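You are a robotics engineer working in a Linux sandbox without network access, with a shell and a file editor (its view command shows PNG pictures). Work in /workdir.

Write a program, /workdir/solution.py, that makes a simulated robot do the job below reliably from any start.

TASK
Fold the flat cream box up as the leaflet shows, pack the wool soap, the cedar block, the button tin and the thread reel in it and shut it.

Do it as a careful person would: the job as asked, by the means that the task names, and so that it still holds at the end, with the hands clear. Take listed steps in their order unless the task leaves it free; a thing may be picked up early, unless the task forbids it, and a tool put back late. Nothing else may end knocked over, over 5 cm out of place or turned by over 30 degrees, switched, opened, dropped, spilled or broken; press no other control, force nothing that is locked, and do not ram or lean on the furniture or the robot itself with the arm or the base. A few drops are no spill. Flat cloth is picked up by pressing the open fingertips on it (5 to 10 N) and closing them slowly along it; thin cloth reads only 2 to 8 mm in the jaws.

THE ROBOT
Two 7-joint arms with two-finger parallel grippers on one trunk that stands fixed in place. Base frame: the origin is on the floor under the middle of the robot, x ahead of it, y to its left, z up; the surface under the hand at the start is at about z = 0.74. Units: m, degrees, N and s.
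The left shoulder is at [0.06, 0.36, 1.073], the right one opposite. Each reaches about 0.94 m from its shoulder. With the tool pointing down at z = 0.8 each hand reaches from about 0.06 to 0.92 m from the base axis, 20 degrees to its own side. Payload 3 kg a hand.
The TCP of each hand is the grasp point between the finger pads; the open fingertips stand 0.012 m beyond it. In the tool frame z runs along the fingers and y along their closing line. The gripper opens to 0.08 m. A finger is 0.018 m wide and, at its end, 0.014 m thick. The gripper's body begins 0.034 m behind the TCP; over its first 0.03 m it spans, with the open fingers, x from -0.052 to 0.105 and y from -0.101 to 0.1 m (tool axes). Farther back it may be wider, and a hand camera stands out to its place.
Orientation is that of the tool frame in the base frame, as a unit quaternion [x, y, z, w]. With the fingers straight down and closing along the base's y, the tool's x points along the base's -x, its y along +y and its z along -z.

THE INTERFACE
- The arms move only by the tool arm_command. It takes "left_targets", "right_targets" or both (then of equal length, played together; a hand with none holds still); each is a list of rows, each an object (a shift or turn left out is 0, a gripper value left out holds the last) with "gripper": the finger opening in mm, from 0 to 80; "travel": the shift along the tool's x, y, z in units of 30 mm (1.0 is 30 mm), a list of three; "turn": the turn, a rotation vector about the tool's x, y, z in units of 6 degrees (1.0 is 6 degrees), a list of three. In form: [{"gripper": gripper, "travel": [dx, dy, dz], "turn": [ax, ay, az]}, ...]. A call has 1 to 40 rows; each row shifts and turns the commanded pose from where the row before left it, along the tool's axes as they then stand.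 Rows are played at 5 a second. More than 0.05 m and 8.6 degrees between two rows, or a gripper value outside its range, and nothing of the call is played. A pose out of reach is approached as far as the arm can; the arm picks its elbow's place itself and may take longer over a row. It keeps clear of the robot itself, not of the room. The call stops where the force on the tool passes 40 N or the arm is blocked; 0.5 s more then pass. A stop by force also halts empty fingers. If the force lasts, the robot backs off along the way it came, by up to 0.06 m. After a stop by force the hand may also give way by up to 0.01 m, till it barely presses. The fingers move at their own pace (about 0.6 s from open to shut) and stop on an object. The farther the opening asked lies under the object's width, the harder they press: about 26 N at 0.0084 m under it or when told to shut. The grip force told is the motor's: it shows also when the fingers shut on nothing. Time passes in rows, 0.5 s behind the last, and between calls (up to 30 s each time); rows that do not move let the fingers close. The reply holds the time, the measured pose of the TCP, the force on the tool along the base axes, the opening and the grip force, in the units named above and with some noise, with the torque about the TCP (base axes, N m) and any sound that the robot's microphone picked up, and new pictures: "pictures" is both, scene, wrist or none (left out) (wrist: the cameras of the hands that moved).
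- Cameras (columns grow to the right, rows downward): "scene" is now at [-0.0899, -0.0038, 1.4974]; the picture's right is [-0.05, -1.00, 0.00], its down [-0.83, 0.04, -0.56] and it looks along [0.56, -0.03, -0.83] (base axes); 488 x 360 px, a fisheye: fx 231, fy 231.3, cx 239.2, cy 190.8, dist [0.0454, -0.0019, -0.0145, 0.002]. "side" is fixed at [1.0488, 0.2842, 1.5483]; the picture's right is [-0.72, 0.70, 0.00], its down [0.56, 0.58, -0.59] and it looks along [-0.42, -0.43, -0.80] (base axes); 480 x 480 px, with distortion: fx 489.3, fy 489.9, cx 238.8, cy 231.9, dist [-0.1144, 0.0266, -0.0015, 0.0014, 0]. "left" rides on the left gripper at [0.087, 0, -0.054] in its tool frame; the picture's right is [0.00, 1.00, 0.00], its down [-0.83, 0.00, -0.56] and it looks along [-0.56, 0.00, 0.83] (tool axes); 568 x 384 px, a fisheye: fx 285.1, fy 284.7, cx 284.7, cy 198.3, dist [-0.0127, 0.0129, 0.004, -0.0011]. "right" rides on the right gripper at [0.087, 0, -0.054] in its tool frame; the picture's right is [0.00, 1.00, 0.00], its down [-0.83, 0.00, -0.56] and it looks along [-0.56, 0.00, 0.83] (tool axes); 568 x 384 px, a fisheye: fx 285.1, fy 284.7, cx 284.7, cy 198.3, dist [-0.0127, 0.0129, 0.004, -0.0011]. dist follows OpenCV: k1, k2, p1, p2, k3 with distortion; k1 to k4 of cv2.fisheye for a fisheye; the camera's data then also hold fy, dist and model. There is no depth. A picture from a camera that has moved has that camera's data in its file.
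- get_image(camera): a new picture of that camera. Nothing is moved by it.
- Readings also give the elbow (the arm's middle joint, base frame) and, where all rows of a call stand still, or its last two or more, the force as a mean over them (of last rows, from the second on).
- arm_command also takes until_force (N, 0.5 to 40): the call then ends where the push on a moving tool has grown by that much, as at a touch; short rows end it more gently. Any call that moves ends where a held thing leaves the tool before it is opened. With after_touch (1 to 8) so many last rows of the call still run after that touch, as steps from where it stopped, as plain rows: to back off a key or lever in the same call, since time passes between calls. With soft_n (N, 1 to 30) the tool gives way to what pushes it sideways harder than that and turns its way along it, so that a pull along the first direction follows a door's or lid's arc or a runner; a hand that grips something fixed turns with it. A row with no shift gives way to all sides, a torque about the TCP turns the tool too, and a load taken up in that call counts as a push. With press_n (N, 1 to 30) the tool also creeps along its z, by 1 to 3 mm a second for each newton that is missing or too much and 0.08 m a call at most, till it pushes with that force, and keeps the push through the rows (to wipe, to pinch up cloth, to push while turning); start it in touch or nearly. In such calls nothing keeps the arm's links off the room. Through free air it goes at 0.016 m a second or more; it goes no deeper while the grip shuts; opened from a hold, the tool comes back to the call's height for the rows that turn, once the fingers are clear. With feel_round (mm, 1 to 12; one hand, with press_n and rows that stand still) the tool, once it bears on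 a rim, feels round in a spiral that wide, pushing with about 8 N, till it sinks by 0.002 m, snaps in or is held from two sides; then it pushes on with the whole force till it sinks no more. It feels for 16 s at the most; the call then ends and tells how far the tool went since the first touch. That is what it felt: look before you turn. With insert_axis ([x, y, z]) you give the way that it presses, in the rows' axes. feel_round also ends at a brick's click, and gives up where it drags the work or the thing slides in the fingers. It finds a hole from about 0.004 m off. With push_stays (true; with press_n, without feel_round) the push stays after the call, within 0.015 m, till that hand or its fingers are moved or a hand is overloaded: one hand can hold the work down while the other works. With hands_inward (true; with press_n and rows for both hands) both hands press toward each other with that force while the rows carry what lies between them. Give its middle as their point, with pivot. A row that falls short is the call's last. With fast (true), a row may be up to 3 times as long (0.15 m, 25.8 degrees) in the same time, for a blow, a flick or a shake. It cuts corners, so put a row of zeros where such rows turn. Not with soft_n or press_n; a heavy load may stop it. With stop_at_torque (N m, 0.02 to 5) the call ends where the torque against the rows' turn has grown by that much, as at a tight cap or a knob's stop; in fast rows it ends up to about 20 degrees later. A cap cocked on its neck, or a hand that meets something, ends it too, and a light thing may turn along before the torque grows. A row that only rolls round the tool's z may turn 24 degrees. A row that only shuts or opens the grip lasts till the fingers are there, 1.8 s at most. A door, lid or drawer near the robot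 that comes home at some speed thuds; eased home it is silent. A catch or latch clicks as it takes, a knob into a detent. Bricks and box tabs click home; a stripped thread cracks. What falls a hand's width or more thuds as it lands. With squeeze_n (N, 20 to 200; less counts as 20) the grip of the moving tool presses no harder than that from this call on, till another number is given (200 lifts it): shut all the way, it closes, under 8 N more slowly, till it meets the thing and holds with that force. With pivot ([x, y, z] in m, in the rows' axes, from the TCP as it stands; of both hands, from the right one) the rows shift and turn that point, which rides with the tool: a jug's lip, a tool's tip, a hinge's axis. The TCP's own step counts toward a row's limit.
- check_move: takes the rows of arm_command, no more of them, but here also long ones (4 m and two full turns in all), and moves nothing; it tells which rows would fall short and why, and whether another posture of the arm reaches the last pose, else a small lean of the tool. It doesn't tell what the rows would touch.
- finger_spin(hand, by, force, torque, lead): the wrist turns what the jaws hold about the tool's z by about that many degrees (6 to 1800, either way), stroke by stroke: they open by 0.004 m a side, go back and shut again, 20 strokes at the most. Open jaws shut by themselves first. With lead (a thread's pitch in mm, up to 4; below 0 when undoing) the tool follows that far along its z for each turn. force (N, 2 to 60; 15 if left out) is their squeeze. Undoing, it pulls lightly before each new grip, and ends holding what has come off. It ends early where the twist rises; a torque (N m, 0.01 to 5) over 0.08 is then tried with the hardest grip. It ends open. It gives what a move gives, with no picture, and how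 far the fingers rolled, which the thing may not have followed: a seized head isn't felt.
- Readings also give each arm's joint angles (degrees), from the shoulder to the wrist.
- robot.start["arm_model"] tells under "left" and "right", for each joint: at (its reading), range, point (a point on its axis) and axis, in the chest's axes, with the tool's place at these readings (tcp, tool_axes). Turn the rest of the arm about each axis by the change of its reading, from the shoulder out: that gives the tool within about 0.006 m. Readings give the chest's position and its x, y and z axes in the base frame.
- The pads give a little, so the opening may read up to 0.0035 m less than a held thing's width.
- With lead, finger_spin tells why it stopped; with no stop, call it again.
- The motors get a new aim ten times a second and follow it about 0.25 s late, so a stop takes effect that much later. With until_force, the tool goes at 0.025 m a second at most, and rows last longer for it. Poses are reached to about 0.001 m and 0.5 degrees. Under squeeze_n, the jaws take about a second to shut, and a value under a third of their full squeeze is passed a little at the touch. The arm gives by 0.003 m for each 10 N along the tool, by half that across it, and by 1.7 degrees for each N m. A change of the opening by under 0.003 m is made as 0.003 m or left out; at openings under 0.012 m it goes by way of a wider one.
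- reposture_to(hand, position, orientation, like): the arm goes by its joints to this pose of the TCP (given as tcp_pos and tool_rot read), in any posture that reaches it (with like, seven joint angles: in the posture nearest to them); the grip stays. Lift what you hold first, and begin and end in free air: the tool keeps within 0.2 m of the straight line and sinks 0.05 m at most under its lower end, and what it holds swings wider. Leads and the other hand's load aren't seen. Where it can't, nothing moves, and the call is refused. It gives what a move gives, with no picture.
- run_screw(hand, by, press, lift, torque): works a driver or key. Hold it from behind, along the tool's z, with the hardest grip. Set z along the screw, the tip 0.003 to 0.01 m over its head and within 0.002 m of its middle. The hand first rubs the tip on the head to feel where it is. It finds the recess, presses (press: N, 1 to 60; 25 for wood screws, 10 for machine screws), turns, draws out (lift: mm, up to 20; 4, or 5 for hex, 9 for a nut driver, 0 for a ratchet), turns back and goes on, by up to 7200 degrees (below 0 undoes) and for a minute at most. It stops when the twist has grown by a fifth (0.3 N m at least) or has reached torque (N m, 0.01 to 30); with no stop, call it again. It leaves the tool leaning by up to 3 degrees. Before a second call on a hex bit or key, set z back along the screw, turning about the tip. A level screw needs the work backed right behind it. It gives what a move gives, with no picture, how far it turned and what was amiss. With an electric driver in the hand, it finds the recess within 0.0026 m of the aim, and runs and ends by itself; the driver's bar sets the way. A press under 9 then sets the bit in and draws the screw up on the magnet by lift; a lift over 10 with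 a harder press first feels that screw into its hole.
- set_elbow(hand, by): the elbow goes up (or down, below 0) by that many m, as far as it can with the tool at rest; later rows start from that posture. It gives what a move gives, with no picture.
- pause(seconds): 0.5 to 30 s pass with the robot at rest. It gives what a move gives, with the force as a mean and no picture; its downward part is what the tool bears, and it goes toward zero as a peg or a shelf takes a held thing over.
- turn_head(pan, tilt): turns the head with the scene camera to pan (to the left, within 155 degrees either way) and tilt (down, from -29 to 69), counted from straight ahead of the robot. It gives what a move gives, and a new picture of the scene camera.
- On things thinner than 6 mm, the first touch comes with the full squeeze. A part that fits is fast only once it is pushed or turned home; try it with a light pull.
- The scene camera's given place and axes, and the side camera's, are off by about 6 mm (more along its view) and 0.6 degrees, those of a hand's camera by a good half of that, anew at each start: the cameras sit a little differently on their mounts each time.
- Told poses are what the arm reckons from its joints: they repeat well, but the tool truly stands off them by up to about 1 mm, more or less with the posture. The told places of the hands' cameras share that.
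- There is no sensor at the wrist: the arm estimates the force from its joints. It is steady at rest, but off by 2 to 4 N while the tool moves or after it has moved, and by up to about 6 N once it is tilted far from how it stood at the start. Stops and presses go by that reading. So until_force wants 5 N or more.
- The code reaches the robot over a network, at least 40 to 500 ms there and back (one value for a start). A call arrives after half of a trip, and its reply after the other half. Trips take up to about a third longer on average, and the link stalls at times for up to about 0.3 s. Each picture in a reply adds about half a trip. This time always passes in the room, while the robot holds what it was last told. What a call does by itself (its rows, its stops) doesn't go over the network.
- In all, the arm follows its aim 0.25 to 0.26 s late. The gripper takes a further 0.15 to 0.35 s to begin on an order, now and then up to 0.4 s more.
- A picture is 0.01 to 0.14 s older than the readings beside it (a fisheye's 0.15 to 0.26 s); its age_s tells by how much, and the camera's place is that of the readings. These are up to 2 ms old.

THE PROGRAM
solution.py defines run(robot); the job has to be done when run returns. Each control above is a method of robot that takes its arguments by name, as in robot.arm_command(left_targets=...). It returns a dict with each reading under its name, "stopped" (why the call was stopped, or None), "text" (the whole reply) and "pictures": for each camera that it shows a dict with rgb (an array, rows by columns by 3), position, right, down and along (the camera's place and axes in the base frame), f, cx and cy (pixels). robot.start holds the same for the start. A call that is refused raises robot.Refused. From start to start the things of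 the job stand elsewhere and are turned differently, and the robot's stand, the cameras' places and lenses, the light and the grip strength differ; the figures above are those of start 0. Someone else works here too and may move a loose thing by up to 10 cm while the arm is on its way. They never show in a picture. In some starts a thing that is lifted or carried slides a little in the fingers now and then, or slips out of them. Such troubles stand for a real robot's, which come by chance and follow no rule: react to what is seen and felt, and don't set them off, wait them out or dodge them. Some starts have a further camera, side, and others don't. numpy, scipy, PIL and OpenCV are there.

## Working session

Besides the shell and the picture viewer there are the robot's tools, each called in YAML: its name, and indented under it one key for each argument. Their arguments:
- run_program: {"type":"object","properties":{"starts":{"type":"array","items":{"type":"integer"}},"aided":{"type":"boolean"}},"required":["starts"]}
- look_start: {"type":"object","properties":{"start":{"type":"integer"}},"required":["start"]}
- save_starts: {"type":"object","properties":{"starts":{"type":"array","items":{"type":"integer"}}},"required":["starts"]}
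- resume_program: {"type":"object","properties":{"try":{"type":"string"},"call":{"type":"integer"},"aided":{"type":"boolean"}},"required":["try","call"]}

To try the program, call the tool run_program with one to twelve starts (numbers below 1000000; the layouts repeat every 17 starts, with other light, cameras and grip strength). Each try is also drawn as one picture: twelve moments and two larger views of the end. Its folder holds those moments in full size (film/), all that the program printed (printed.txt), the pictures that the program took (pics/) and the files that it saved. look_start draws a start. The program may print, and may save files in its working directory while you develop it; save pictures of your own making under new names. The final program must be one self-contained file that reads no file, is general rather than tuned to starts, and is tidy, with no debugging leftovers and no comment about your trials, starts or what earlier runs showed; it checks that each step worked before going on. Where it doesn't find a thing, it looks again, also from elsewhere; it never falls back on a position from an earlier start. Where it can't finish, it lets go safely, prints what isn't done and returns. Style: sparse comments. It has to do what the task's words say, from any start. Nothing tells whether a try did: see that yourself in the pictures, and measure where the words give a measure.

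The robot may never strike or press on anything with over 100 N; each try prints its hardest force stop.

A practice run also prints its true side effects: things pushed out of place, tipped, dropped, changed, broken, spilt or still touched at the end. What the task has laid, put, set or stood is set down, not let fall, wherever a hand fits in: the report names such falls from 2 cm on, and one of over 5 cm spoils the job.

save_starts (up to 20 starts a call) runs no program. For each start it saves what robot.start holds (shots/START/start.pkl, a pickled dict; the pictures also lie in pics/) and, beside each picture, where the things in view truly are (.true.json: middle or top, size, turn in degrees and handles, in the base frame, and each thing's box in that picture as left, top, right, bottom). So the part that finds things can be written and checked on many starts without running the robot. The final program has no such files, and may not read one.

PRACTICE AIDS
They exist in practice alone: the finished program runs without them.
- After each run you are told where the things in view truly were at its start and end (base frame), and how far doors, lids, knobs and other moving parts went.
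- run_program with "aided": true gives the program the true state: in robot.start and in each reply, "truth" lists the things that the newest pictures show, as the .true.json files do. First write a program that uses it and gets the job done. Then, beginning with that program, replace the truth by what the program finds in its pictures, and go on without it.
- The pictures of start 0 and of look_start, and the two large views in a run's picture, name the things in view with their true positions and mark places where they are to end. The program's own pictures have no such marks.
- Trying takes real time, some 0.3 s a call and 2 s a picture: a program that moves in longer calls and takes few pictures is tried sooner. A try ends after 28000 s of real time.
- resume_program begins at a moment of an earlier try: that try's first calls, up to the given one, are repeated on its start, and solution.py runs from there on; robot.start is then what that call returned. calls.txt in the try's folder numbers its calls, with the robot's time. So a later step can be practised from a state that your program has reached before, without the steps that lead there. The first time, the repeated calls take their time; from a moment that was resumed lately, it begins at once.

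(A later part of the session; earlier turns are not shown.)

```bash
cd /workdir/dev; ls -la; cat lib1.py
```

```text
total 112
drwxr-xr-x 2 agent agent 4096 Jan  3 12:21 .
drwxr-xr-x 8 agent agent 4096 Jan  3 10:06 ..
-rw-r--r-- 1 agent agent 1013 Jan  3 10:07 cam.py
-rw-r--r-- 1 agent agent  583 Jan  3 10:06 e1.py
-rw-r--r-- 1 agent agent  707 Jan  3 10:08 e2.py
-rw-r--r-- 1 agent agent 1023 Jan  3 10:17 e3.py
-rw-r--r-- 1 agent agent 1059 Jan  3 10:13 e4.py
-rw-r--r-- 1 agent agent 1426 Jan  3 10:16 e5.py
-rw-r--r-- 1 agent agent 1249 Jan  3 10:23 e6.py
-rw-r--r-- 1 agent agent 1856 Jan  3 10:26 f1.py
-rw-r--r-- 1 agent agent 1912 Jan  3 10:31 f2.py
-rw-r--r-- 1 agent agent 2485 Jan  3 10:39 f3.py
-rw-r--r-- 1 agent agent 1188 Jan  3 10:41 f4.py
-rw-r--r-- 1 agent agent 2590 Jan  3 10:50 f5.py
-rw-r--r-- 1 agent agent 4791 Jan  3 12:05 g_core.py
-rw-r--r-- 1 agent agent 2481 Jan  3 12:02 g_front.py
-rw-r--r-- 1 agent agent 2521 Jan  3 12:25 g_one.py
-rw-r--r-- 1 agent agent 1649 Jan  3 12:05 layouts.py
-rwxr-xr-x 1 agent agent  152 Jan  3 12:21 lg
-rw-r--r-- 1 agent agent 5733 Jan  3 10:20 lib0.py
-rw-r--r-- 1 agent agent 7994 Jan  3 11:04 lib1.py
-rw-r--r-- 1 agent agent  155 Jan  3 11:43 m.py
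-rw-r--r-- 1 agent agent  136 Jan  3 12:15 m2.py
-rw-r--r-- 1 agent agent  528 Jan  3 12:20 m3.py
-rw-r--r-- 1 agent agent 1165 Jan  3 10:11 mont.py
import numpy as np, cv2, json, pickle, builtins
from scipy.spatial.transform import Rotation as Rot
np.set_printoptions(precision=4, suppress=True)
def print(*a,**k):
    with open('log.txt','a') as f: builtins.print(*a,file=f,**k)
X,Y,Z=np.eye(3)
def unit(v):
    v=np.asarray(v,float); return v/np.linalg.norm(v)
def rot(axis,deg): return Rot.from_rotvec(unit(axis)*np.radians(deg)).as_matrix()
def V(*a): return np.array(a,float)/1000
def lean(d,deg): return rot(np.cross(Z,d),deg)
def upright(cam): 
    cam=unit(cam); return np.column_stack([cam,np.cross(-Z,cam),-Z])
DOWN=upright(-X)
CAM_P=np.array([0.087,0,-0.054]); CAM_R=np.column_stack([[0,1,0],[-0.8264,0,-0.5631],[-0.5631,0,0.8264]])
KP=np.array([4500,4500,3500,3500,2000,2000,2000.])
HANDS=('left','right')
def line(a,b,step=0.04,ang=8):
    rv=Rot.from_matrix(a[1].T@b[1]).as_rotvec()
    n=max(1,int(np.ceil(max(np.linalg.norm(b[0]-a[0])/step,np.degrees(np.linalg.norm(rv))/ang))))
    return [(a[0]+(b[0]-a[0])*k/n,a[1]@Rot.from_rotvec(rv*k/n).as_matrix())+(tuple(b[2:]) if k==1 else ()) for k in range(1,n+1)]
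def grip(pose,g): return pose[0],pose[1],g
class Abort(Exception): pass
def hand_boxes(g):
    a=g/2
    B=[(-9,9,a,a+12,-6,12),(-10.5,10.5,a+4,a+26,-34,-6),(-9,9,-a-12,-a,-6,12),(-10.5,10.5,-a-26,-a-4,-34,-6),
       (-21,21,-100,100,-55,-34),(-31,31,-104,104,-100,-55),(-52,-28,-17,17,-83,-45),(66,109,-17,17,-92,-50),(25,75,-6,6,-95,-68),
       (-42,42,-42,42,-290,-107),(-30,30,-95,95,-160,-107)]
    return np.array(B,float).reshape(-1,3,2)/1000
def hand_points(g):
    out=[]
    for b in hand_boxes(g):
        out.append(np.stack(np.meshgrid(*[np.linspace(lo,hi,max(2,int((hi-lo)/0.012)+1)) for lo,hi in b]),-1).reshape(-1,3))
    return np.vstack(out)
def hand_gap(A,ga,B,gb):
    best=1
    for (P,gp),(Q,gq) in (((A,ga),(B,gb)),((B,gb),(A,ga))):
        pts=(hand_points(gp)@P[1].T+P[0]-Q[0])@Q[1]; bx=hand_boxes(gq)
        d=np.maximum(bx[None,:,:,0]-pts[:,None],pts[:,None]-bx[None,:,:,1])
        best=min(best,(np.linalg.norm(np.maximum(d,0),axis=2)+np.minimum(d.max(2),0)).min())
    return best*1000
class Bot:
    def clear(s,paths,g):
        n=len(next(iter(paths.values()))); gs={h:g.get(h) if g.get(h) is not None else s.rep[h+'_opening']*1000 for h in HANDS}; m=[]
        for i in sorted(set(range(0,n,2))|{n-1}):
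            P={h:paths[h][i] if h in paths else s.meas(h) for h in HANDS}
            if np.linalg.norm(P['left'][0]-P['right'][0])<0.26: m.append((round(hand_gap(P['left'],gs['left'],P['right'],gs['right'])),i))
        if m and min(m)[0]<12:
            print('   gap',min(m),'of',n)
            if min(m)[0]<0: raise Abort()
    def __init__(s,robot):
        s.r=robot; s.rep=robot.start; s.aim={h:s.meas(h) for h in HANDS}
    def meas(s,h):
        return np.array(s.rep[h+'_tcp_pos']),Rot.from_quat(s.rep[h+'_tool_rot']).as_matrix()
    def sync(s,h): s.aim[h]=s.meas(h)
    def rows(s,start,poses,g=None):
        p,R=start; out=[]
        for q,Q,*w in poses:
            out.append({'travel':(R.T@(q-p)/0.03).tolist(),'turn':(np.degrees(Rot.from_matrix(R.T@Q).as_rotvec())/6).tolist()}); p,R=q,Q
            if w and w[0] is not None: out[-1]['gripper']=float(np.clip(w[0],0,80))
        if g is not None: out[0]['gripper']=float(g)
        return out
    def path(s,h,way,step=0.04,ang=8):
        out=[]; a=s.aim[h]
        for w in way: out+=line(a,w,step,ang); a=w
        return out
    def play(s,paths,g={},**kw):
        n=max(len(v) for v in paths.values())
        paths={h:v+[v[-1]]*(n-len(v)) for h,v in paths.items()}
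        for i in range(0,n,40):
            s.clear({h:v[i:i+40] for h,v in paths.items()},g)
            args={h+'_targets':s.rows(s.aim[h],v[i:i+40],g.get(h) if i==0 else None) for h,v in paths.items()}
            s.rep=rep=s.r.arm_command(**args,**kw)
            for h,v in paths.items(): s.aim[h]=v[i:i+40][-1][:2]
            short=[l for l in rep['text'].split('\n') if 'out of reach' in l]
            if rep['stopped'] or short:
                print('STOP',(rep['stopped'] or '')[:400],short)
                for h in paths: s.sync(h)
                if 'until_force' not in kw: raise Abort()
                break
        return rep
    def go(s,h,*way,g=None,step=0.04,ang=8,**kw):
        return s.play({h:s.path(h,way,step,ang)},{h:g},**kw)
    def jac(s,h):
        m=ARM[h]
        q=np.array(s.rep[h+'_joint angles']); R=np.eye(3); t=np.zeros(3); ax=[]; pt=[]
        for a,p,d in zip(m['axis'],m['point'],q-np.array(m['at'])):
            a,p=R@np.array(a),R@np.array(p)+t; ax.append(a); pt.append(p)
            S=rot(a,d); R,t=S@R,S@(t-p)+p
        tcp=R@np.array(m['tcp'])+t
        return np.array([np.r_[np.cross(a,tcp-p),a] for a,p in zip(ax,pt)]).T
    def loaded(s,h,pose,F,at=None):
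        p,R=pose[:2]
        J=s.jac(h); T=np.zeros(3) if at is None else np.cross(at-p,F)
        d=J@(J.T@np.r_[F,T]/KP)
        d[:3]+=R@(np.array([1.5e-4,1.5e-4,3e-4])*(R.T@F)); d[3:]+=np.radians(1.7)*T
        return p-d[:3],Rot.from_rotvec(-d[3:]).as_matrix()@R
def cam_pose(pos,along,right):
    a=unit(along); r=unit(np.asarray(right,float)-np.dot(right,a)*a)
    R=np.column_stack([r,np.cross(a,r),a])@CAM_R.T
    return np.asarray(pos)-R@CAM_P,R
def up(pose,d): return pose[0]+d*Z,pose[1]
class Box:
    def __init__(s,rep): s.set(rep)
    def set(s,rep):
        T={t['name']:t for t in rep['truth']}
        t=T['flat cream box']; s.B=rot(Z,t['yaw']); s.o=np.array([t['centre'][0],t['centre'][1],0.7402])
    def w(s,p): return s.o+s.B@p
    def pose(s,p,R,pt): return s.w(p-R@pt),s.B@R
def show(rep,tag=''):
    s=[]
    for t in rep.get('truth',[]):
        n=t['name'].replace('flat cream box','').strip()
        n=n.replace('right ','R').replace('left ','L').replace('front ear','fe').replace('back ear','be').replace('lid wing','wing').replace(' wall','').replace('wall ','').replace('lid flap','flap')
        if 'now' in t:
            if abs(t['now'])>0.5: s.append(f"{n}={t['now']:.1f}")
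        elif n=='': s.insert(0,f"box={t['centre']} {t['yaw']} t{t['tilt']}")
    print(tag,'|',', '.join(s[:1]+sorted(s[1:])))
def snd(rep):
    return [l[:150] for l in rep['text'].split('\n') if not l.startswith(('left_','right_','clock','chest','head','left joints','right joints','stops so'))]
def st(b,h,tag=''):
    r=b.rep; p,R=b.meas(h)
    print(tag,h[0],'t',r['clock'],'err',np.round((p-b.aim[h][0])*1000,1),np.round(np.degrees(Rot.from_matrix(R@b.aim[h][1].T).as_rotvec()),1),'F',r[h+'_force'],'g',r[h+'_opening'],r[h+'_finger_force'],snd(r) or '')
ARM={'left': {'at': [6.88, 8.25, 5.47, 110.44, -0.9, 61.35, 12.72], 'range': [[-164.0, 164.0], [-99.0, 99.0], [-164.0, 164.0], [6.0, 174.0], [-164.0, 164.0], [-33.0, 179.0], [-209.0, 119.0]], 'point': [[0.06, 0.36, 0.0], [0.06, 0.36, 0.0], [0.105, 0.3546, 0.3127], [0.1848, 0.337, 0.3009], [0.5524, 0.2554, 0.1892], [0.5524, 0.2554, 0.1892], [0.6382, 0.236, 0.0822]], 'axis': [[0.0, 0.0, -1.0], [0.1198, 0.9928, 0.0], [-0.1425, 0.0172, -0.9896], [0.2129, 0.977, -0.0137], [-0.856, 0.1933, 0.4795], [0.2203, 0.9754, 0.0], [0.0, 0.0, 1.0]], 'slides': [False, False, False, False, False, False, False], 'tcp': [0.6382, 0.236, -0.0178], 'tool_axes': [[-1.0, 0.0001, 0.0], [0.0001, 1.0, 0.0], [0.0, 0.0, -1.0]]}, 'right': {'at': [5.24, -15.75, 4.75, 151.3, 1.81, 44.42, 8.6], 'range': [[-164.0, 164.0], [-99.0, 99.0], [-164.0, 164.0], [6.0, 174.0], [-164.0, 164.0], [-33.0, 179.0], [-209.0, 119.0]], 'point': [[0.06, -0.36, 0.0], [0.06, -0.36, 0.0], [-0.0254, -0.3678, 0.3041], [0.0528, -0.3538, 0.3265], [0.3764, -0.3028, 0.1098], [0.3764, -0.3028, 0.1098], [0.4634, -0.2897, 0.0028]], 'axis': [[0.0, 0.0, 1.0], [-0.0914, 0.9958, 0.0], [-0.2702, -0.0248, 0.9625], [-0.1704, 0.9851, -0.0225], [0.6921, 0.1035, -0.7144], [-0.1481, 0.989, -0.0003],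 [-0.0001, -0.0003, -1.0]], 'slides': [False, False, False, False, False, False, False], 'tcp': [0.4634, -0.2898, -0.0972], 'tool_axes': [[-1.0, 0.0015, 0.0001], [0.0015, 1.0, -0.0003], [-0.0001, -0.0003, -1.0]]}}
```

```bash
cd /workdir/dev; cat g_core.py g_front.py g_one.py m2.py m.py
```

```text
def truth_angles(rep):
    return {t['name'][15:]:t['now'] for t in rep.get('truth',[]) if 'now' in t}
def cs(deg): return np.cos(np.radians(deg)),np.sin(np.radians(deg))
class Job:
    def __init__(s,robot):
        s.b=Bot(robot); s.box=Box(robot.start); s.held={}
        s.F,s.K=HANDS if (s.box.B@Y)[1]<0 else HANDS[::-1]
        s.side={s.F:-Y,s.K:Y}
    def log(s,h,tag):
        b=s.b; p,R=b.meas(h); q=s.box.B.T@(p+R@V(0,0,12)-s.box.o)*1000
        show(b.rep,f"{tag} t={b.rep['clock']} {h[0]}{np.round(q,1)} F={np.round(s.box.B.T@b.rep[h+'_force'],1)} H={np.round([np.linalg.norm(b.rep[k+'_force']) for k in s.held])} g={b.rep[h+'_opening']*1000:.1f} {snd(b.rep) or ''}")
    def look(s,pic='both'):
        h=s.F; s.b.go(h,s.b.aim[h],pictures=pic); s.box.set(s.b.rep); s.ang=truth_angles(s.b.rep)
    def park(s,h,d=150,z=130):
        b=s.b; p,R=b.aim[h]; q=s.box.B.T@(p-s.box.o)*1000
        top=(s.box.w(V(q[0],q[1],max(q[2],75))),R)
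        return [top,(s.box.w(V(q[0]*0.5,q[1]+d*s.side[h][1],z)),R)]
    def enter(s,h,P,g,d=0.1):
        side=s.box.B@s.side[h]
        s.b.go(h,(P[0]+d*side+0.09*Z,P[1]),up(P,0.06),up(P,0.012),g=g)
    def hold(s,h,x,y,tilt=20,g=80,N=26,d=0.1):
        b=s.b; cam=s.side[h]
        P=s.box.pose(V(x,y,3),lean(cam,tilt)@upright(cam),V(8,0,12))
        s.enter(h,P,g,d)
        b.go(h,b.loaded(h,P,N*Z),step=0.005); s.log(h,'hold'); s.held[h]=P
    def unhold(s,h,away=True):
        b=s.b; P=s.held.pop(h)
        b.go(h,up(P,0.003),up(P,0.06),step=0.02)
        if away: b.go(h,*s.park(h))
    def fold(s,h,cam,hinge,out,L,name,top,dwell=4,Fr=7,give=0.35):
        b,box=s.b,s.box
        R0=upright(cam); pt=V(0,-12*np.sign(R0[:,1]@out),12)
        def pose(q,al): return box.pose(hinge+out*q[0]/1000+Z*q[1]/1000,lean(out,al)@R0,pt)
        def face(th,r=L):
            c,n=cs(th); return np.array([r*c+1.5*n,1.5+r*n-1.5*c])
        def edge(th,al,F,drop=0,N=0):
            c,n=cs(th); q=face(th,L-F*give)-drop*np.array(cs(90-al))
            return b.loaded(h,pose(q,al),box.B@(out*c+Z*n)*F+N*Z)
        P=pose((L+4,0),-3); s.enter(h,P,0)
        b.go(h,up(P,0.002),b.loaded(h,P,3*Z),step=0.005); s.log(h,'down')
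        b.go(h,edge(0,-3,Fr,N=3),step=0.003); s.log(h,'push')
        b.go(h,*[edge(th,np.interp(th,[10,45],[-3,8]),Fr) for th in range(6,43,6)]); s.log(h,'lifted')
        b.go(h,pose((L+4,22),5),pose((L+6,12),0),pictures='wrist'); s.log(h,'rest')
        box.set(b.rep); t0=truth_angles(b.rep)[name]; d0=max(face(t0)[1]-1,0)
        way=[pose((L+4,1),0),edge(t0,0,8,d0)]
        for th in np.arange(t0+7,85,7):
            way.append(edge(th,np.interp(th,[t0,45,60,90],[0,10,10,0]),np.interp(th,[35,70],[8,0]),np.interp(th,[45,75],[d0,0.28*L])))
        way+=[pose(face(th,0.72*L),0) for th in np.linspace(92,top,int((top-92)/10)+2)]
        b.go(h,*way); b.rep=b.r.pause(seconds=dwell); s.log(h,'over')
        b.go(h,*[pose(face(th,0.72*L),0) for th in np.linspace(top,60,6)],pose((L*0.8,55),0),pictures='wrist'); s.log(h,'done')
        box.set(b.rep)
    def ear(s,h,sx,sy,top=155,dwell=3):
        b,box=s.b,s.box
        c,n=cs(truth_angles(b.rep).get(('right' if sx>0 else 'left')+' side',78))
        w=sx*c*X+n*Z; inward=-sx*n*X+c*Z
        R=lean(sy*Y,10)@upright(sy*Y)
        def pose(psi,gap=0,z=12):
            c,n=cs(psi); d=sy*c*Y+n*inward; m=-sy*n*Y+c*inward
            r=np.interp(psi,[-40,0,55,90,150],[24,35,35,28,30])
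            p=V(81.3*sx,63*sy,1.5)+(w*14+d*r-m*(1.5+gap+12*abs(m[0])+8.5*abs(m[1])))/1000
            corner=np.array([12*np.clip(m[0]*2,-1,1),8.5*np.clip(m[1]*2,-1,1),0])
            p-=d*(corner@d)/1000; p[2]=z/1000
            return box.pose(p,lean(sx*X,np.interp(psi,[40,80],[9,0.01]))@R,V(0,0,12))
        P=pose(-45,6)
        b.go(h,up(b.aim[h],max(0,P[0][2]+0.05-b.aim[h][0][2])),up(P,0.05),g=0)
        way=[pose(a) for a in np.linspace(-35,top,15)]
        b.go(h,P,*way,*[way[-1]]*(5*dwell),step=0.012); s.log(h,'ear')
        b.go(h,*[pose(a) for a in np.linspace(top,60,5)],pose(60,0,65),pictures='wrist'); s.log(h,'done')
        box.set(b.rep)
    def sides(s):
        W,H='right','left'; k=s.side[W][1]
        for sx in (1,-1):
            s.hold(H,-14*sx,-40*k)
            s.fold(W,s.side[W],V(81.3*sx,42*k,0),sx*X,38.2,('right' if sx>0 else 'left')+" side",TOP,dwell=12)
            s.b.go(W,*s.park(W)); s.unhold(H,False)
    def ears(s):
        s.hold(s.F,0,-58,tilt=14,g=70,N=20)
        for sx in (1,-1): s.ear(s.K,sx,1)
        s.unhold(s.F); s.look()
        s.hold(s.K,0,130,tilt=12,N=20,d=0.02)
        for sx in (1,-1): s.ear(s.F,sx,-1,top=145)
        s.b.go(s.F,*s.park(s.F)); s.unhold(s.K,False); s.look()
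    def ready(s):
        b=s.b
        b.play({h:b.path(h,[s.box.pose(s.side[h]*0.23+0.16*Z,upright(s.side[h]),V(0,0,0))]) for h in HANDS})
ERR=0; FD=80
def chain(f,t,i,r):
    p=np.array([-66,1.5])
    for a,l in ((f,39.4),(f+t,7),(f+t+i,r)):
        c,n=cs(a); p=p+l*np.array([-c,n])
    return p-1.5*np.array([n,c])
def front(s):
    b,box=s.b,s.box; h=s.F; L=81; out=-Y; G=44
    s.hold(s.K,0,52,tilt=24,g=0,N=24,d=0.02)
    R0=upright(X*np.sign((box.B@X)[0])*-1)
    def pose(y,z,al=0,g=G): return box.pose(V(0,y,z),lean(out,al)@R0,V(0,(12+g/2)*np.sign(R0[1,1]),12))+(g,)
    def face(th,r=L):
        c,n=cs(th); return np.array([-66-r*c-1.5*n,1.5+r*n-1.5*c])
    def edge(th,al,F,N=0,drop=0):
        c,n=cs(th); q=face(th,L-F*0.45)
        return b.loaded(h,pose(q[0],q[1]-drop,al),box.B@(out*c+Z*n)*F+N*Z)
    P=pose(-152,0,-3); s.enter(h,P,G,d=0.02)
    b.go(h,up(P,0.002),b.loaded(h,P,3*Z),step=0.005); s.log(h,'down')
    Fr=4
    b.go(h,edge(0,-3,Fr,N=3),step=0.003); s.log(h,'push')
    b.go(h,*[edge(th,np.interp(th,[5,40],[-3,10]),Fr) for th in range(5,46,5)]); s.log(h,'lifted')
    b.go(h,pose(-152,40,3),pose(-156,12,0),pictures='wrist'); s.log(h,'rest')
    box.set(b.rep); A=truth_angles(b.rep); E=chain(A['front wall'],A['wall top'],A['inner wall'],35.6)
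    th0=np.degrees(np.arctan2(E[1],-66-E[0])); m=5; r=35.6-m+ERR
    b.go(h,pose(E[0]-4,E[1]-m,0),*[edge(th,0,Fr,drop=m) for th in np.linspace(th0,27,4)],step=0.008); s.log(h,'again')
    b.go(h,*[pose(*(chain(*q,35.6)-(-0.7,m-ERR)),0) for q in ((19,24,12),(21,38,12),(25,53,12))],step=0.005); s.log(h,'bent')
    W=[((34,54,12,r),0),((44,55,12,r),3),((54,55,12,r),6)]
    b.go(h,*[pose(*chain(*q),al) for q,al in W],step=0.005); s.log(h,'rising')
    W=[((62,56,12,r),6),((70,58,12,r),5),((76,62,12,r),4)]
    b.go(h,*[pose(*chain(*q),al) for q,al in W],step=0.005,pictures='wrist'); s.log(h,'over')
    P=s.held.pop(s.K); b.go(s.K,up(P,0.004),(P[0]+box.B@V(0,35,8),P[1]),(P[0]+box.B@V(0,70,70),P[1]),step=0.02); s.log(h,'alone')
    for q in [(FD-2,72,12),(FD,80,14),(FD,84,20),(FD,86,30),(FD,88,40),(FD+2,88,50),(FD+4,88,60),(FD+6,88,68)]:
        if sum(q)<=180: y,z=chain(*q,r)
        else: y,z=chain(*q,r-12)+(12,0)
        b.go(h,pose(y,z,0),step=0.004,pictures='wrist' if q[2] in (20,50) else 'none'); s.log(h,str(q)+str(np.round([y-12,z],1)))
    for py,z,g in [(-51,20,32),(-51,12,28),(-51,7,26),(-54,7,20),(-57,7,12),(-59,7,7)]:
        b.go(h,pose(py+12,z,0,g),step=0.004,pictures='wrist' if g in (26,7) else 'none'); s.log(h,str((py,z,g)))
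    b.go(h,pose(-36,7,0,30),pose(-36,70,0,30),step=0.01,pictures='both'); s.log(h,'left')
def wall_point(th,r):
    c,n=cs(th); return np.array([-r*c-1.5*n,1.5+r*n-1.5*c])
def stroke(s,h,cam,hinge,out,L,t0,top,dwell=10,N=23,U=33):
    b,box=s.b,s.box
    R0=upright(cam); sg=-np.sign(R0[:,1]@out)
    shift=3 if t0<12 else 0
    def pose(g,phi,N=N,z=3,gc=None,side=0):
        k=12*(phi>0); pin=hinge-out*(U+k+shift)/1000+Z*(z-0.5-0.06*max(phi,0)*(N>10))/1000
        P=box.pose(pin,lean(-out,phi)@R0,V(0,sg*(g/2+k),12))
        return (b.loaded(h,P,N*Z+side*(box.B@out),box.w(pin)) if N else P)+(g if gc is None else gc,)
    def solve(th,r,m=0):
        D=wall_point(th,r)-(U+12,3); d=np.hypot(*D)
        return np.sqrt(d*d-m*m)-12,np.degrees(np.arctan2(D[1],-D[0])-np.arcsin(m/d))
    def L_(t): s.log(h,'%s ff=%.1f'%(t,b.rep[h+'_finger_force']))
    force=lambda:b.rep[h+'_finger_force']
    m=np.clip(wall_point(t0,L)[1]-0.3,0,15)
    def at(th):
        g,phi=solve(th,L,m)
        return (g,phi) if th<90+phi else solve(th,L-m)
    g,phi=at(t0); phi=max(phi,-2.3)
    P=pose(80,phi,0)
    if np.linalg.norm(P[0]-b.aim[h][0])>0.03: b.go(h,up(P,0.08),up(P,0.012),g=80)
    b.go(h,pose(80,phi,4),step=0.005)
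    b.go(h,pose(g,phi,4))
    b.go(h,pose(g,phi),step=0.004); L_('pressed')
    if m<2.5:
        gc=b.rep[h+'_opening']*1000-5.5; b.go(h,pose(g,phi,gc=gc,side=3)); L_('squeezed')
        b.go(h,*[pose(*at(th),gc=gc,side=3) for th in np.arange(2,29,2)]); L_('lift')
        g,phi=at(28)
    else:
        gc=g; th=t0
        while th<top and at(th+6)[1]<(27 if m>12 else 22):
            sq=np.interp(th-phi,[15,35,60],[4.2,3.5,1.8])
            th=min(top,th+(6 if th<60 else 10)); g,phi=at(th)
            if gc-(g-sq)>1.8 or th==top: gc=min(gc-3,g-sq) if th<top else g-sq
            b.go(h,pose(g,phi,gc=gc)); L_('up %d'%th)
            if force()<1: break
        if th==top: b.rep=b.r.pause(seconds=dwell); L_('over')
        for th in np.arange(th-12,max(th*0.7,th-40)-6,-12): g,phi=at(th); b.go(h,pose(g,phi,N*0.7))
    b.go(h,pose(g+4,phi,N*0.6)); b.go(h,pose(g+4,phi,3))
    b.go(h,pose(80,min(phi,12),2),pose(80,0,0,8),pictures='wrist'); L_('rest')
    box.set(b.rep)
def onehand(s,h,cam,hinge,out,L,name,top):
    t0=0
    for k in range(6):
        stroke(s,h,cam,hinge,out,L,t0,top)
        t0=truth_angles(s.b.rep)[name]
        if t0>0.5*top: break
    s.b.go(h,up(s.b.aim[h],0.06))
def sides1(s,top=150):
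    h=HANDS[int(s.box.o[1]<0)]
    for sx in (1,-1):
        onehand(s,h,s.side[h],V(81.3*sx,0,0),sx*X,38.2,('right' if sx>0 else 'left')+' side',top)
    s.b.go(h,*s.park(h))
def run(robot):
    j=Job(robot)
    try:
        j.ready(); sides1(j)
    except Abort: pass
    show(robot.get_image(camera='scene'))
def run(robot):
    j=Job(robot)
    try:
        j.ready(); j.sides(); j.ears(); front(j)
    except Abort: pass
    show(robot.get_image(camera='side'))
```

View /workdir/start0/pics/000_scene.png

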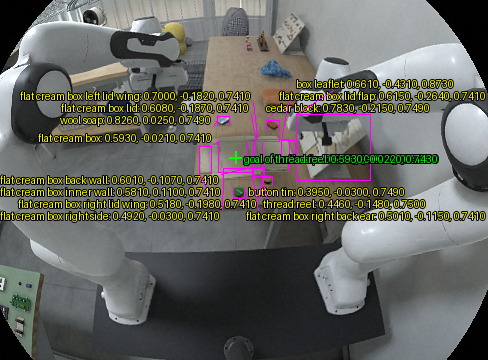

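```bash
cd /workdir; cat dev/lg dev/mont.py dev/cam.py; ls view | head -50; ls runs | tail -30; ls runs/049_start0 runs/049_start0/pics
```

```text
#!/bin/bash
d=${1:-$(ls -dt /workdir/runs/*|head -1)}
cat $d/log.txt | sed -e 's/H=\[\] //; s/box=\[//; s/, 0.74[0-9]\]//; s/ t0//' | cut -c1-${2:-220}
import sys,cv2,numpy as np,glob,os
# usage: mont.py run pattern [cols] [scale] [from] [to]
run=sorted(glob.glob('/workdir/runs/%s*'%sys.argv[1]))[0] if sys.argv[1]!='last' else sorted(glob.glob('/workdir/runs/*'),key=os.path.getmtime)[-1]
fs=sorted(sum([glob.glob(run+'/'+('' if '/' in p else 'pics/')+p) for p in sys.argv[2].split(',')],[]))
fs=[f for f in fs if f.endswith('png') and not os.path.basename(f).startswith('000_')]
cols=int(sys.argv[3]) if len(sys.argv)>3 else 3
sc=float(sys.argv[4]) if len(sys.argv)>4 else 1
if len(sys.argv)>5: fs=fs[int(sys.argv[5]):int(sys.argv[6]) if len(sys.argv)>6 else None]
ims=[cv2.imread(f) for f in fs]
H=max(i.shape[0] for i in ims); Wd=max(i.shape[1] for i in ims)
out=[]
for f,i in zip(fs,ims):
    c=np.zeros((H,Wd,3),np.uint8); c[:i.shape[0],:i.shape[1]]=i
    c=cv2.resize(c,None,fx=sc,fy=sc,interpolation=cv2.INTER_CUBIC if sc>1 else cv2.INTER_AREA)
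    cv2.putText(c,os.path.basename(f)[:-4],(5,18),0,0.6,(0,0,255),2); out.append(c)
while len(out)%cols: out.append(np.zeros_like(out[0]))
cv2.imwrite('/workdir/view/m.png',np.vstack([np.hstack(out[i:i+cols]) for i in range(0,len(out),cols)]))
print(run,len(fs))
import numpy as np, cv2, json
def load(path):
    c=json.load(open(path.replace('.png','.json')))
    c={k:(np.array(v) if isinstance(v,list) else v) for k,v in c.items()}
    c['rgb']=cv2.imread(path)[...,::-1].copy()
    return c
def project(c,P):
    d=np.asarray(P,float)-c['position']
    x,y,z=d@c['right'],d@c['down'],d@c['along']
    k=c['dist']
    if c['model']=='fisheye':
        r=np.hypot(x,y)+1e-12; t=np.arctan2(r,z); t2=t*t
        s=t*(1+t2*(k[0]+t2*(k[1]+t2*(k[2]+t2*k[3]))))/r
        u,v=x*s,y*s
    else:
        a,b=x/z,y/z; r2=a*a+b*b; s=1+r2*(k[0]+r2*(k[1]+r2*k[4]))
        u=a*s+2*k[2]*a*b+k[3]*(r2+2*a*a); v=b*s+k[2]*(r2+2*b*b)+2*k[3]*a*b
    return np.stack([c['cx']+c['f']*u,c['cy']+c['fy']*v],-1)
def ortho(c,o,ex,ey,xr,yr,res):
    xs=np.arange(xr[0],xr[1],res); ys=np.arange(yr[0],yr[1],res)
    P=np.asarray(o)+xs[None,:,None]*np.asarray(ex)+ys[:,None,None]*np.asarray(ey)
    uv=project(c,P).astype(np.float32)
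    return cv2.remap(c['rgb'],uv[...,0],uv[...,1],cv2.INTER_CUBIC)
a.png
all_left0.png
all_left1.png
all_right0.png
all_right1.png
all_scene0.png
all_scene1.png
all_side0.png
all_side1.png
b.png
l1.png
l2.png
m.png
s0_left.png
s0_right.png
s0_scene.png
s0_side.png
027_start0
028_start0
029_start0
030_start0
031_start0
032_start0
033_start0
034_start0
035_start0
036_start0
037_start0
038_start0
039_start0
040_start1
040_start11
040_start15
040_start3
040_start4
040_start5
040_start7
040_start9
041_start0
042_start0
043_start0
044_start0
045_start0
046_start0
047_start0
048_start0
049_start0
runs/049_start0:
calls.txt
film
film.png
log.txt
pics
printed.txt
solution.py

runs/049_start0/pics:
000_left.json
000_left.png
000_right.json
000_right.png
000_scene.json
000_scene.png
000_side.json
000_side.png
012_right.json
012_right.png
030_right.json
030_right.png
050_right.json
050_right.png
066_right.json
066_right.png
077_right.json
077_right.png
087_right.json
087_right.png
100_right.json
100_right.png
117_right.json
117_right.png
131_right.json
131_right.png
150_right.json
150_right.png
168_right.json
168_right.png
177_right.json
177_right.png
180_scene.json
180_scene.png
```

View /workdir/view/l1.png

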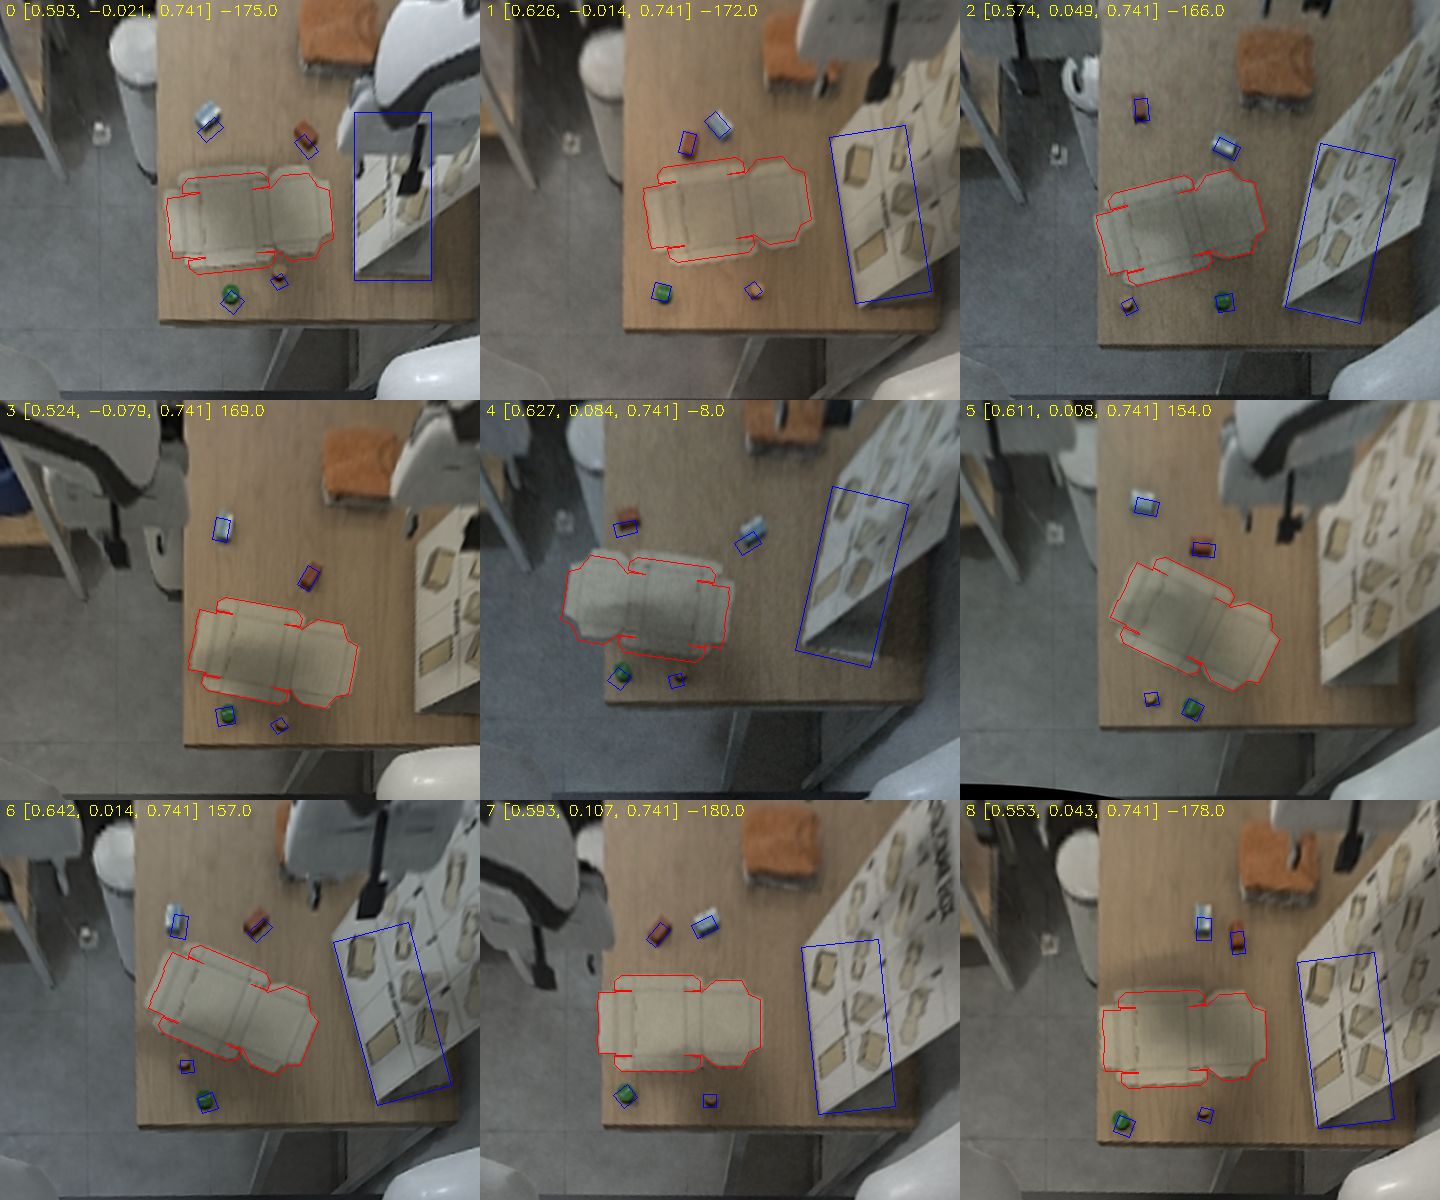

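```bash
cd /workdir; dev/lg runs/049_start0 150 | head -48
```

```text
pressed ff=0.6 t=9.0 r[81.1 -0.6  1.6] F=[ 3.3  2.  22.3] g=71.1  | 0.596, -0.021 -175.0
squeezed ff=13.6 t=10.3 r[80.9 -0.7  1.6] F=[ 5.3  2.  23.5] g=70.7  | 0.596, -0.02 -175.0
lift ff=8.5 t=13.7 r[79.2 -0.7 10. ] F=[ 7.   0.2 21. ] g=68.9  | 0.597, -0.02 -175.0, Rside=23.8
rest ff=0.0 t=17.1 r[84.8  0.   7.1] F=[-0.2  0.4 -0.2] g=79.8  | 0.598, -0.021 -175.0, Rside=6.0
pressed ff=0.1 t=20.7 r[81.2 -0.6  1.6] F=[ 5.   1.8 21.6] g=70.3  | 0.601, -0.02 -175.0, Rside=6.0
up 12 ff=7.5 t=22.3 r[81.  -0.5  3.5] F=[ 5.5 -0.2 22.5] g=69.6  | 0.601, -0.02 -175.0, Rside=11.3
up 18 ff=6.6 t=23.1 r[80.6 -0.7  5.3] F=[ 5.2 -1.  20.4] g=69.6  | 0.601, -0.02 -175.0, Rside=15.8
up 24 ff=5.9 t=23.9 r[80.  -0.6  6.9] F=[ 4.9 -1.5 19.7] g=68.9  | 0.602, -0.02 -175.0, Rside=20.6
up 30 ff=10.8 t=25.3 r[79.5 -0.8  9.3] F=[ 5.8 -1.7 21.1] g=68.3  | 0.602, -0.02 -175.0, Rside=25.9
up 36 ff=8.6 t=26.1 r[78.7 -0.6 10.9] F=[ 3.9 -1.5 20.3] g=67.2  | 0.602, -0.02 -175.0, Rside=31.7
up 42 ff=5.7 t=26.9 r[77.3 -0.6 12.9] F=[ 4.  -0.3 21.4] g=66.1  | 0.602, -0.02 -175.0, Rside=37.4
up 48 ff=10.6 t=28.2 r[76.1 -0.6 15.1] F=[ 4.7  1.8 24.3] g=64.0  | 0.602, -0.02 -175.0, Rside=44.3
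up 54 ff=6.3 t=29.1 r[74.4 -0.6 17.1] F=[ 5.5  0.5 23.9] g=62.3  | 0.602, -0.02 -175.0, Rside=50.8
rest ff=0.0 t=33.7 r[84.4  0.5  7.6] F=[ 0.7 -0.7  1.8] g=80.1  | 0.604, -0.02 -175.0, Rside=21.9
pressed ff=0.0 t=37.4 r[82.4 -0.   1.6] F=[ 4.5  1.2 21.2] g=68.3  | 0.606, -0.02 -175.0, Rside=21.9
up 27 ff=7.2 t=38.7 r[81.6 -0.   3.4] F=[ 2.5  1.  22.4] g=66.5  | 0.606, -0.02 -175.0, Rside=26.8
up 33 ff=4.1 t=39.5 r[80.9 -0.1  5. ] F=[ 3.7  0.8 22.3] g=65.8  | 0.606, -0.02 -175.0, Rside=31.7
up 39 ff=10.8 t=40.9 r[80.2  0.2  6.6] F=[ 2.6 -0.3 21.2] g=64.8  | 0.606, -0.02 -175.0, Rside=37.1
up 45 ff=7.7 t=41.7 r[79.4  0.   8.4] F=[ 5.3  3.3 22. ] g=63.3  | 0.606, -0.02 -175.0, Rside=42.2
up 51 ff=10.0 t=43.0 r[78.  -0.  10.5] F=[ 2.8  3.6 23.2] g=61.2  | 0.606, -0.02 -175.0, Rside=48.9
up 57 ff=7.2 t=43.8 r[77.  -0.1 11.7] F=[ 4.2  3.3 24.5] g=59.8  | 0.606, -0.02 -175.0, Rside=54.0
up 63 ff=7.5 t=45.1 r[75.5 -0.2 13.3] F=[ 4.4 -0.8 24.9] g=57.7  | 0.606, -0.02 -175.0, Rside=60.0
up 73 ff=1.7 t=46.5 r[72.1 -0.  14.7] F=[ 3.7 -0.5 23.5] g=51.4  | 0.606, -0.02 -175.0, Rside=74.3
up 83 ff=0.0 t=47.8 r[68.9 -0.3 15.5] F=[ 3.   1.7 23. ] g=46.2  | 0.606, -0.02 -175.0, Rside=85.3
rest ff=0.1 t=53.8 r[87.7  0.7  7.5] F=[-1.2 -0.4  0.8] g=79.8  | 0.609, -0.019 -175.0, Rside=42.5
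pressed ff=0.0 t=57.4 r[79.6 -0.3  6.9] F=[ 3.3  1.3 22.2] g=63.0  | 0.613, -0.017 -175.0, Rside=42.4
up 48 ff=5.3 t=58.8 r[78.7 -0.5  8.7] F=[ 2.7  0.4 22. ] g=60.9  | 0.612, -0.017 -175.0, Rside=43.9
up 54 ff=1.8 t=59.6 r[77.5 -0.5 10.3] F=[ 2.2  0.4 22.6] g=59.8  | 0.612, -0.017 -175.0, Rside=48.8
up 60 ff=2.3 t=60.9 r[75.8 -0.5 11.4] F=[ 1.8 -0.2 22.4] g=56.7  | 0.612, -0.017 -175.0, Rside=57.3
up 70 ff=1.1 t=62.2 r[73.1 -0.4 13.3] F=[ 2.9  0.8 19.5] g=51.8  | 0.612, -0.017 -175.0, Rside=69.2
up 80 ff=0.1 t=63.5 r[70.3 -0.5 14.8] F=[ 1.6  1.7 22.2] g=47.9  | 0.612, -0.017 -175.0, Rside=78.8
rest ff=0.1 t=69.6 r[88.3  0.4  7.2] F=[-1.5 -2.3  4. ] g=80.1  | 0.616, -0.017 -175.0, Rside=42.5
pressed ff=0.0 t=73.4 r[79.3  0.1  6.7] F=[ 2.1  1.8 21.8] g=63.7  | 0.622, -0.015 -176.0, Rside=42.5
up 48 ff=3.0 t=74.7 r[78.1  0.2  8.4] F=[-1.4  0.9 17.6] g=60.2  | 0.621, -0.016 -176.0, Rside=43.2
up 54 ff=0.1 t=75.5 r[77.2  0.2 10.1] F=[ 2.1  0.6 18.8] g=58.8  | 0.621, -0.016 -176.0, Rside=48.7
rest ff=0.1 t=80.6 r[87.9  0.8  6.9] F=[-1.5 -1.   0.4] g=79.8  | 0.623, -0.016 -176.0, Rside=42.5
pressed ff=0.1 t=84.3 r[78.9  0.8  6.7] F=[ 5.1  2.9 22.6] g=63.3  | 0.629, -0.015 -176.0, Rside=42.5
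up 48 ff=0.6 t=85.6 r[77.8  0.5  8. ] F=[-0.7  3.3 18.5] g=59.8  | 0.628, -0.015 -176.0, Rside=42.9
rest ff=0.0 t=90.6 r[87.6  0.4  7.3] F=[-1.6 -1.1  0.8] g=80.1  | 0.63, -0.014 -176.0, Rside=42.0
pressed ff=1.0 t=97.5 r[-81.9   0.5   1.8] F=[ 1.3  2.3 18.3] g=71.4  | 0.627, -0.015 -176.0, Rside=42.0
squeezed ff=12.2 t=98.8 r[-81.6   0.4   1.7] F=[-1.5  1.4 18.4] g=70.7  | 0.627, -0.015 -176.0, Rside=42.0
lift ff=7.6 t=102.2 r[-79.7   0.1  10.5] F=[-4.7  0.7 19.2] g=68.9  | 0.627, -0.015 -176.0, Lside=25.6, Rside=42.0
rest ff=0.1 t=105.6 r[-85.8   0.4   7.6] F=[1.  0.3 1.3] g=79.8  | 0.625, -0.015 -176.0, Lside=6.9, Rside=41.9
pressed ff=0.0 t=109.3 r[-81.2   0.8   1.8] F=[ 0.5  1.1 20.9] g=70.7  | 0.621, -0.016 -175.0, Lside=7.0, Rside=41.9
up 12 ff=10.1 t=110.8 r[-81.1   0.6   3.9] F=[ 1.9  0.9 20.9] g=70.0  | 0.621, -0.016 -175.0, Lside=7.2, Rside=41.9
up 18 ff=9.3 t=111.6 r[-80.9   0.4   5.8] F=[-1.9  2.3 18.5] g=69.6  | 0.621, -0.016 -175.0, Lside=12.3, Rside=41.9
up 24 ff=8.5 t=112.4 r[-80.5   0.5   7.3] F=[-1.7  1.9 17.9] g=69.3  | 0.621, -0.016 -175.0, Lside=16.8, Rside=41.9
up 30 ff=13.7 t=113.7 r[-80.    0.6   9.4] F=[-3.3  2.1 17.2] g=68.3  | 0.621, -0.016 -175.0, Lside=22.8, Rside=41.9
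```

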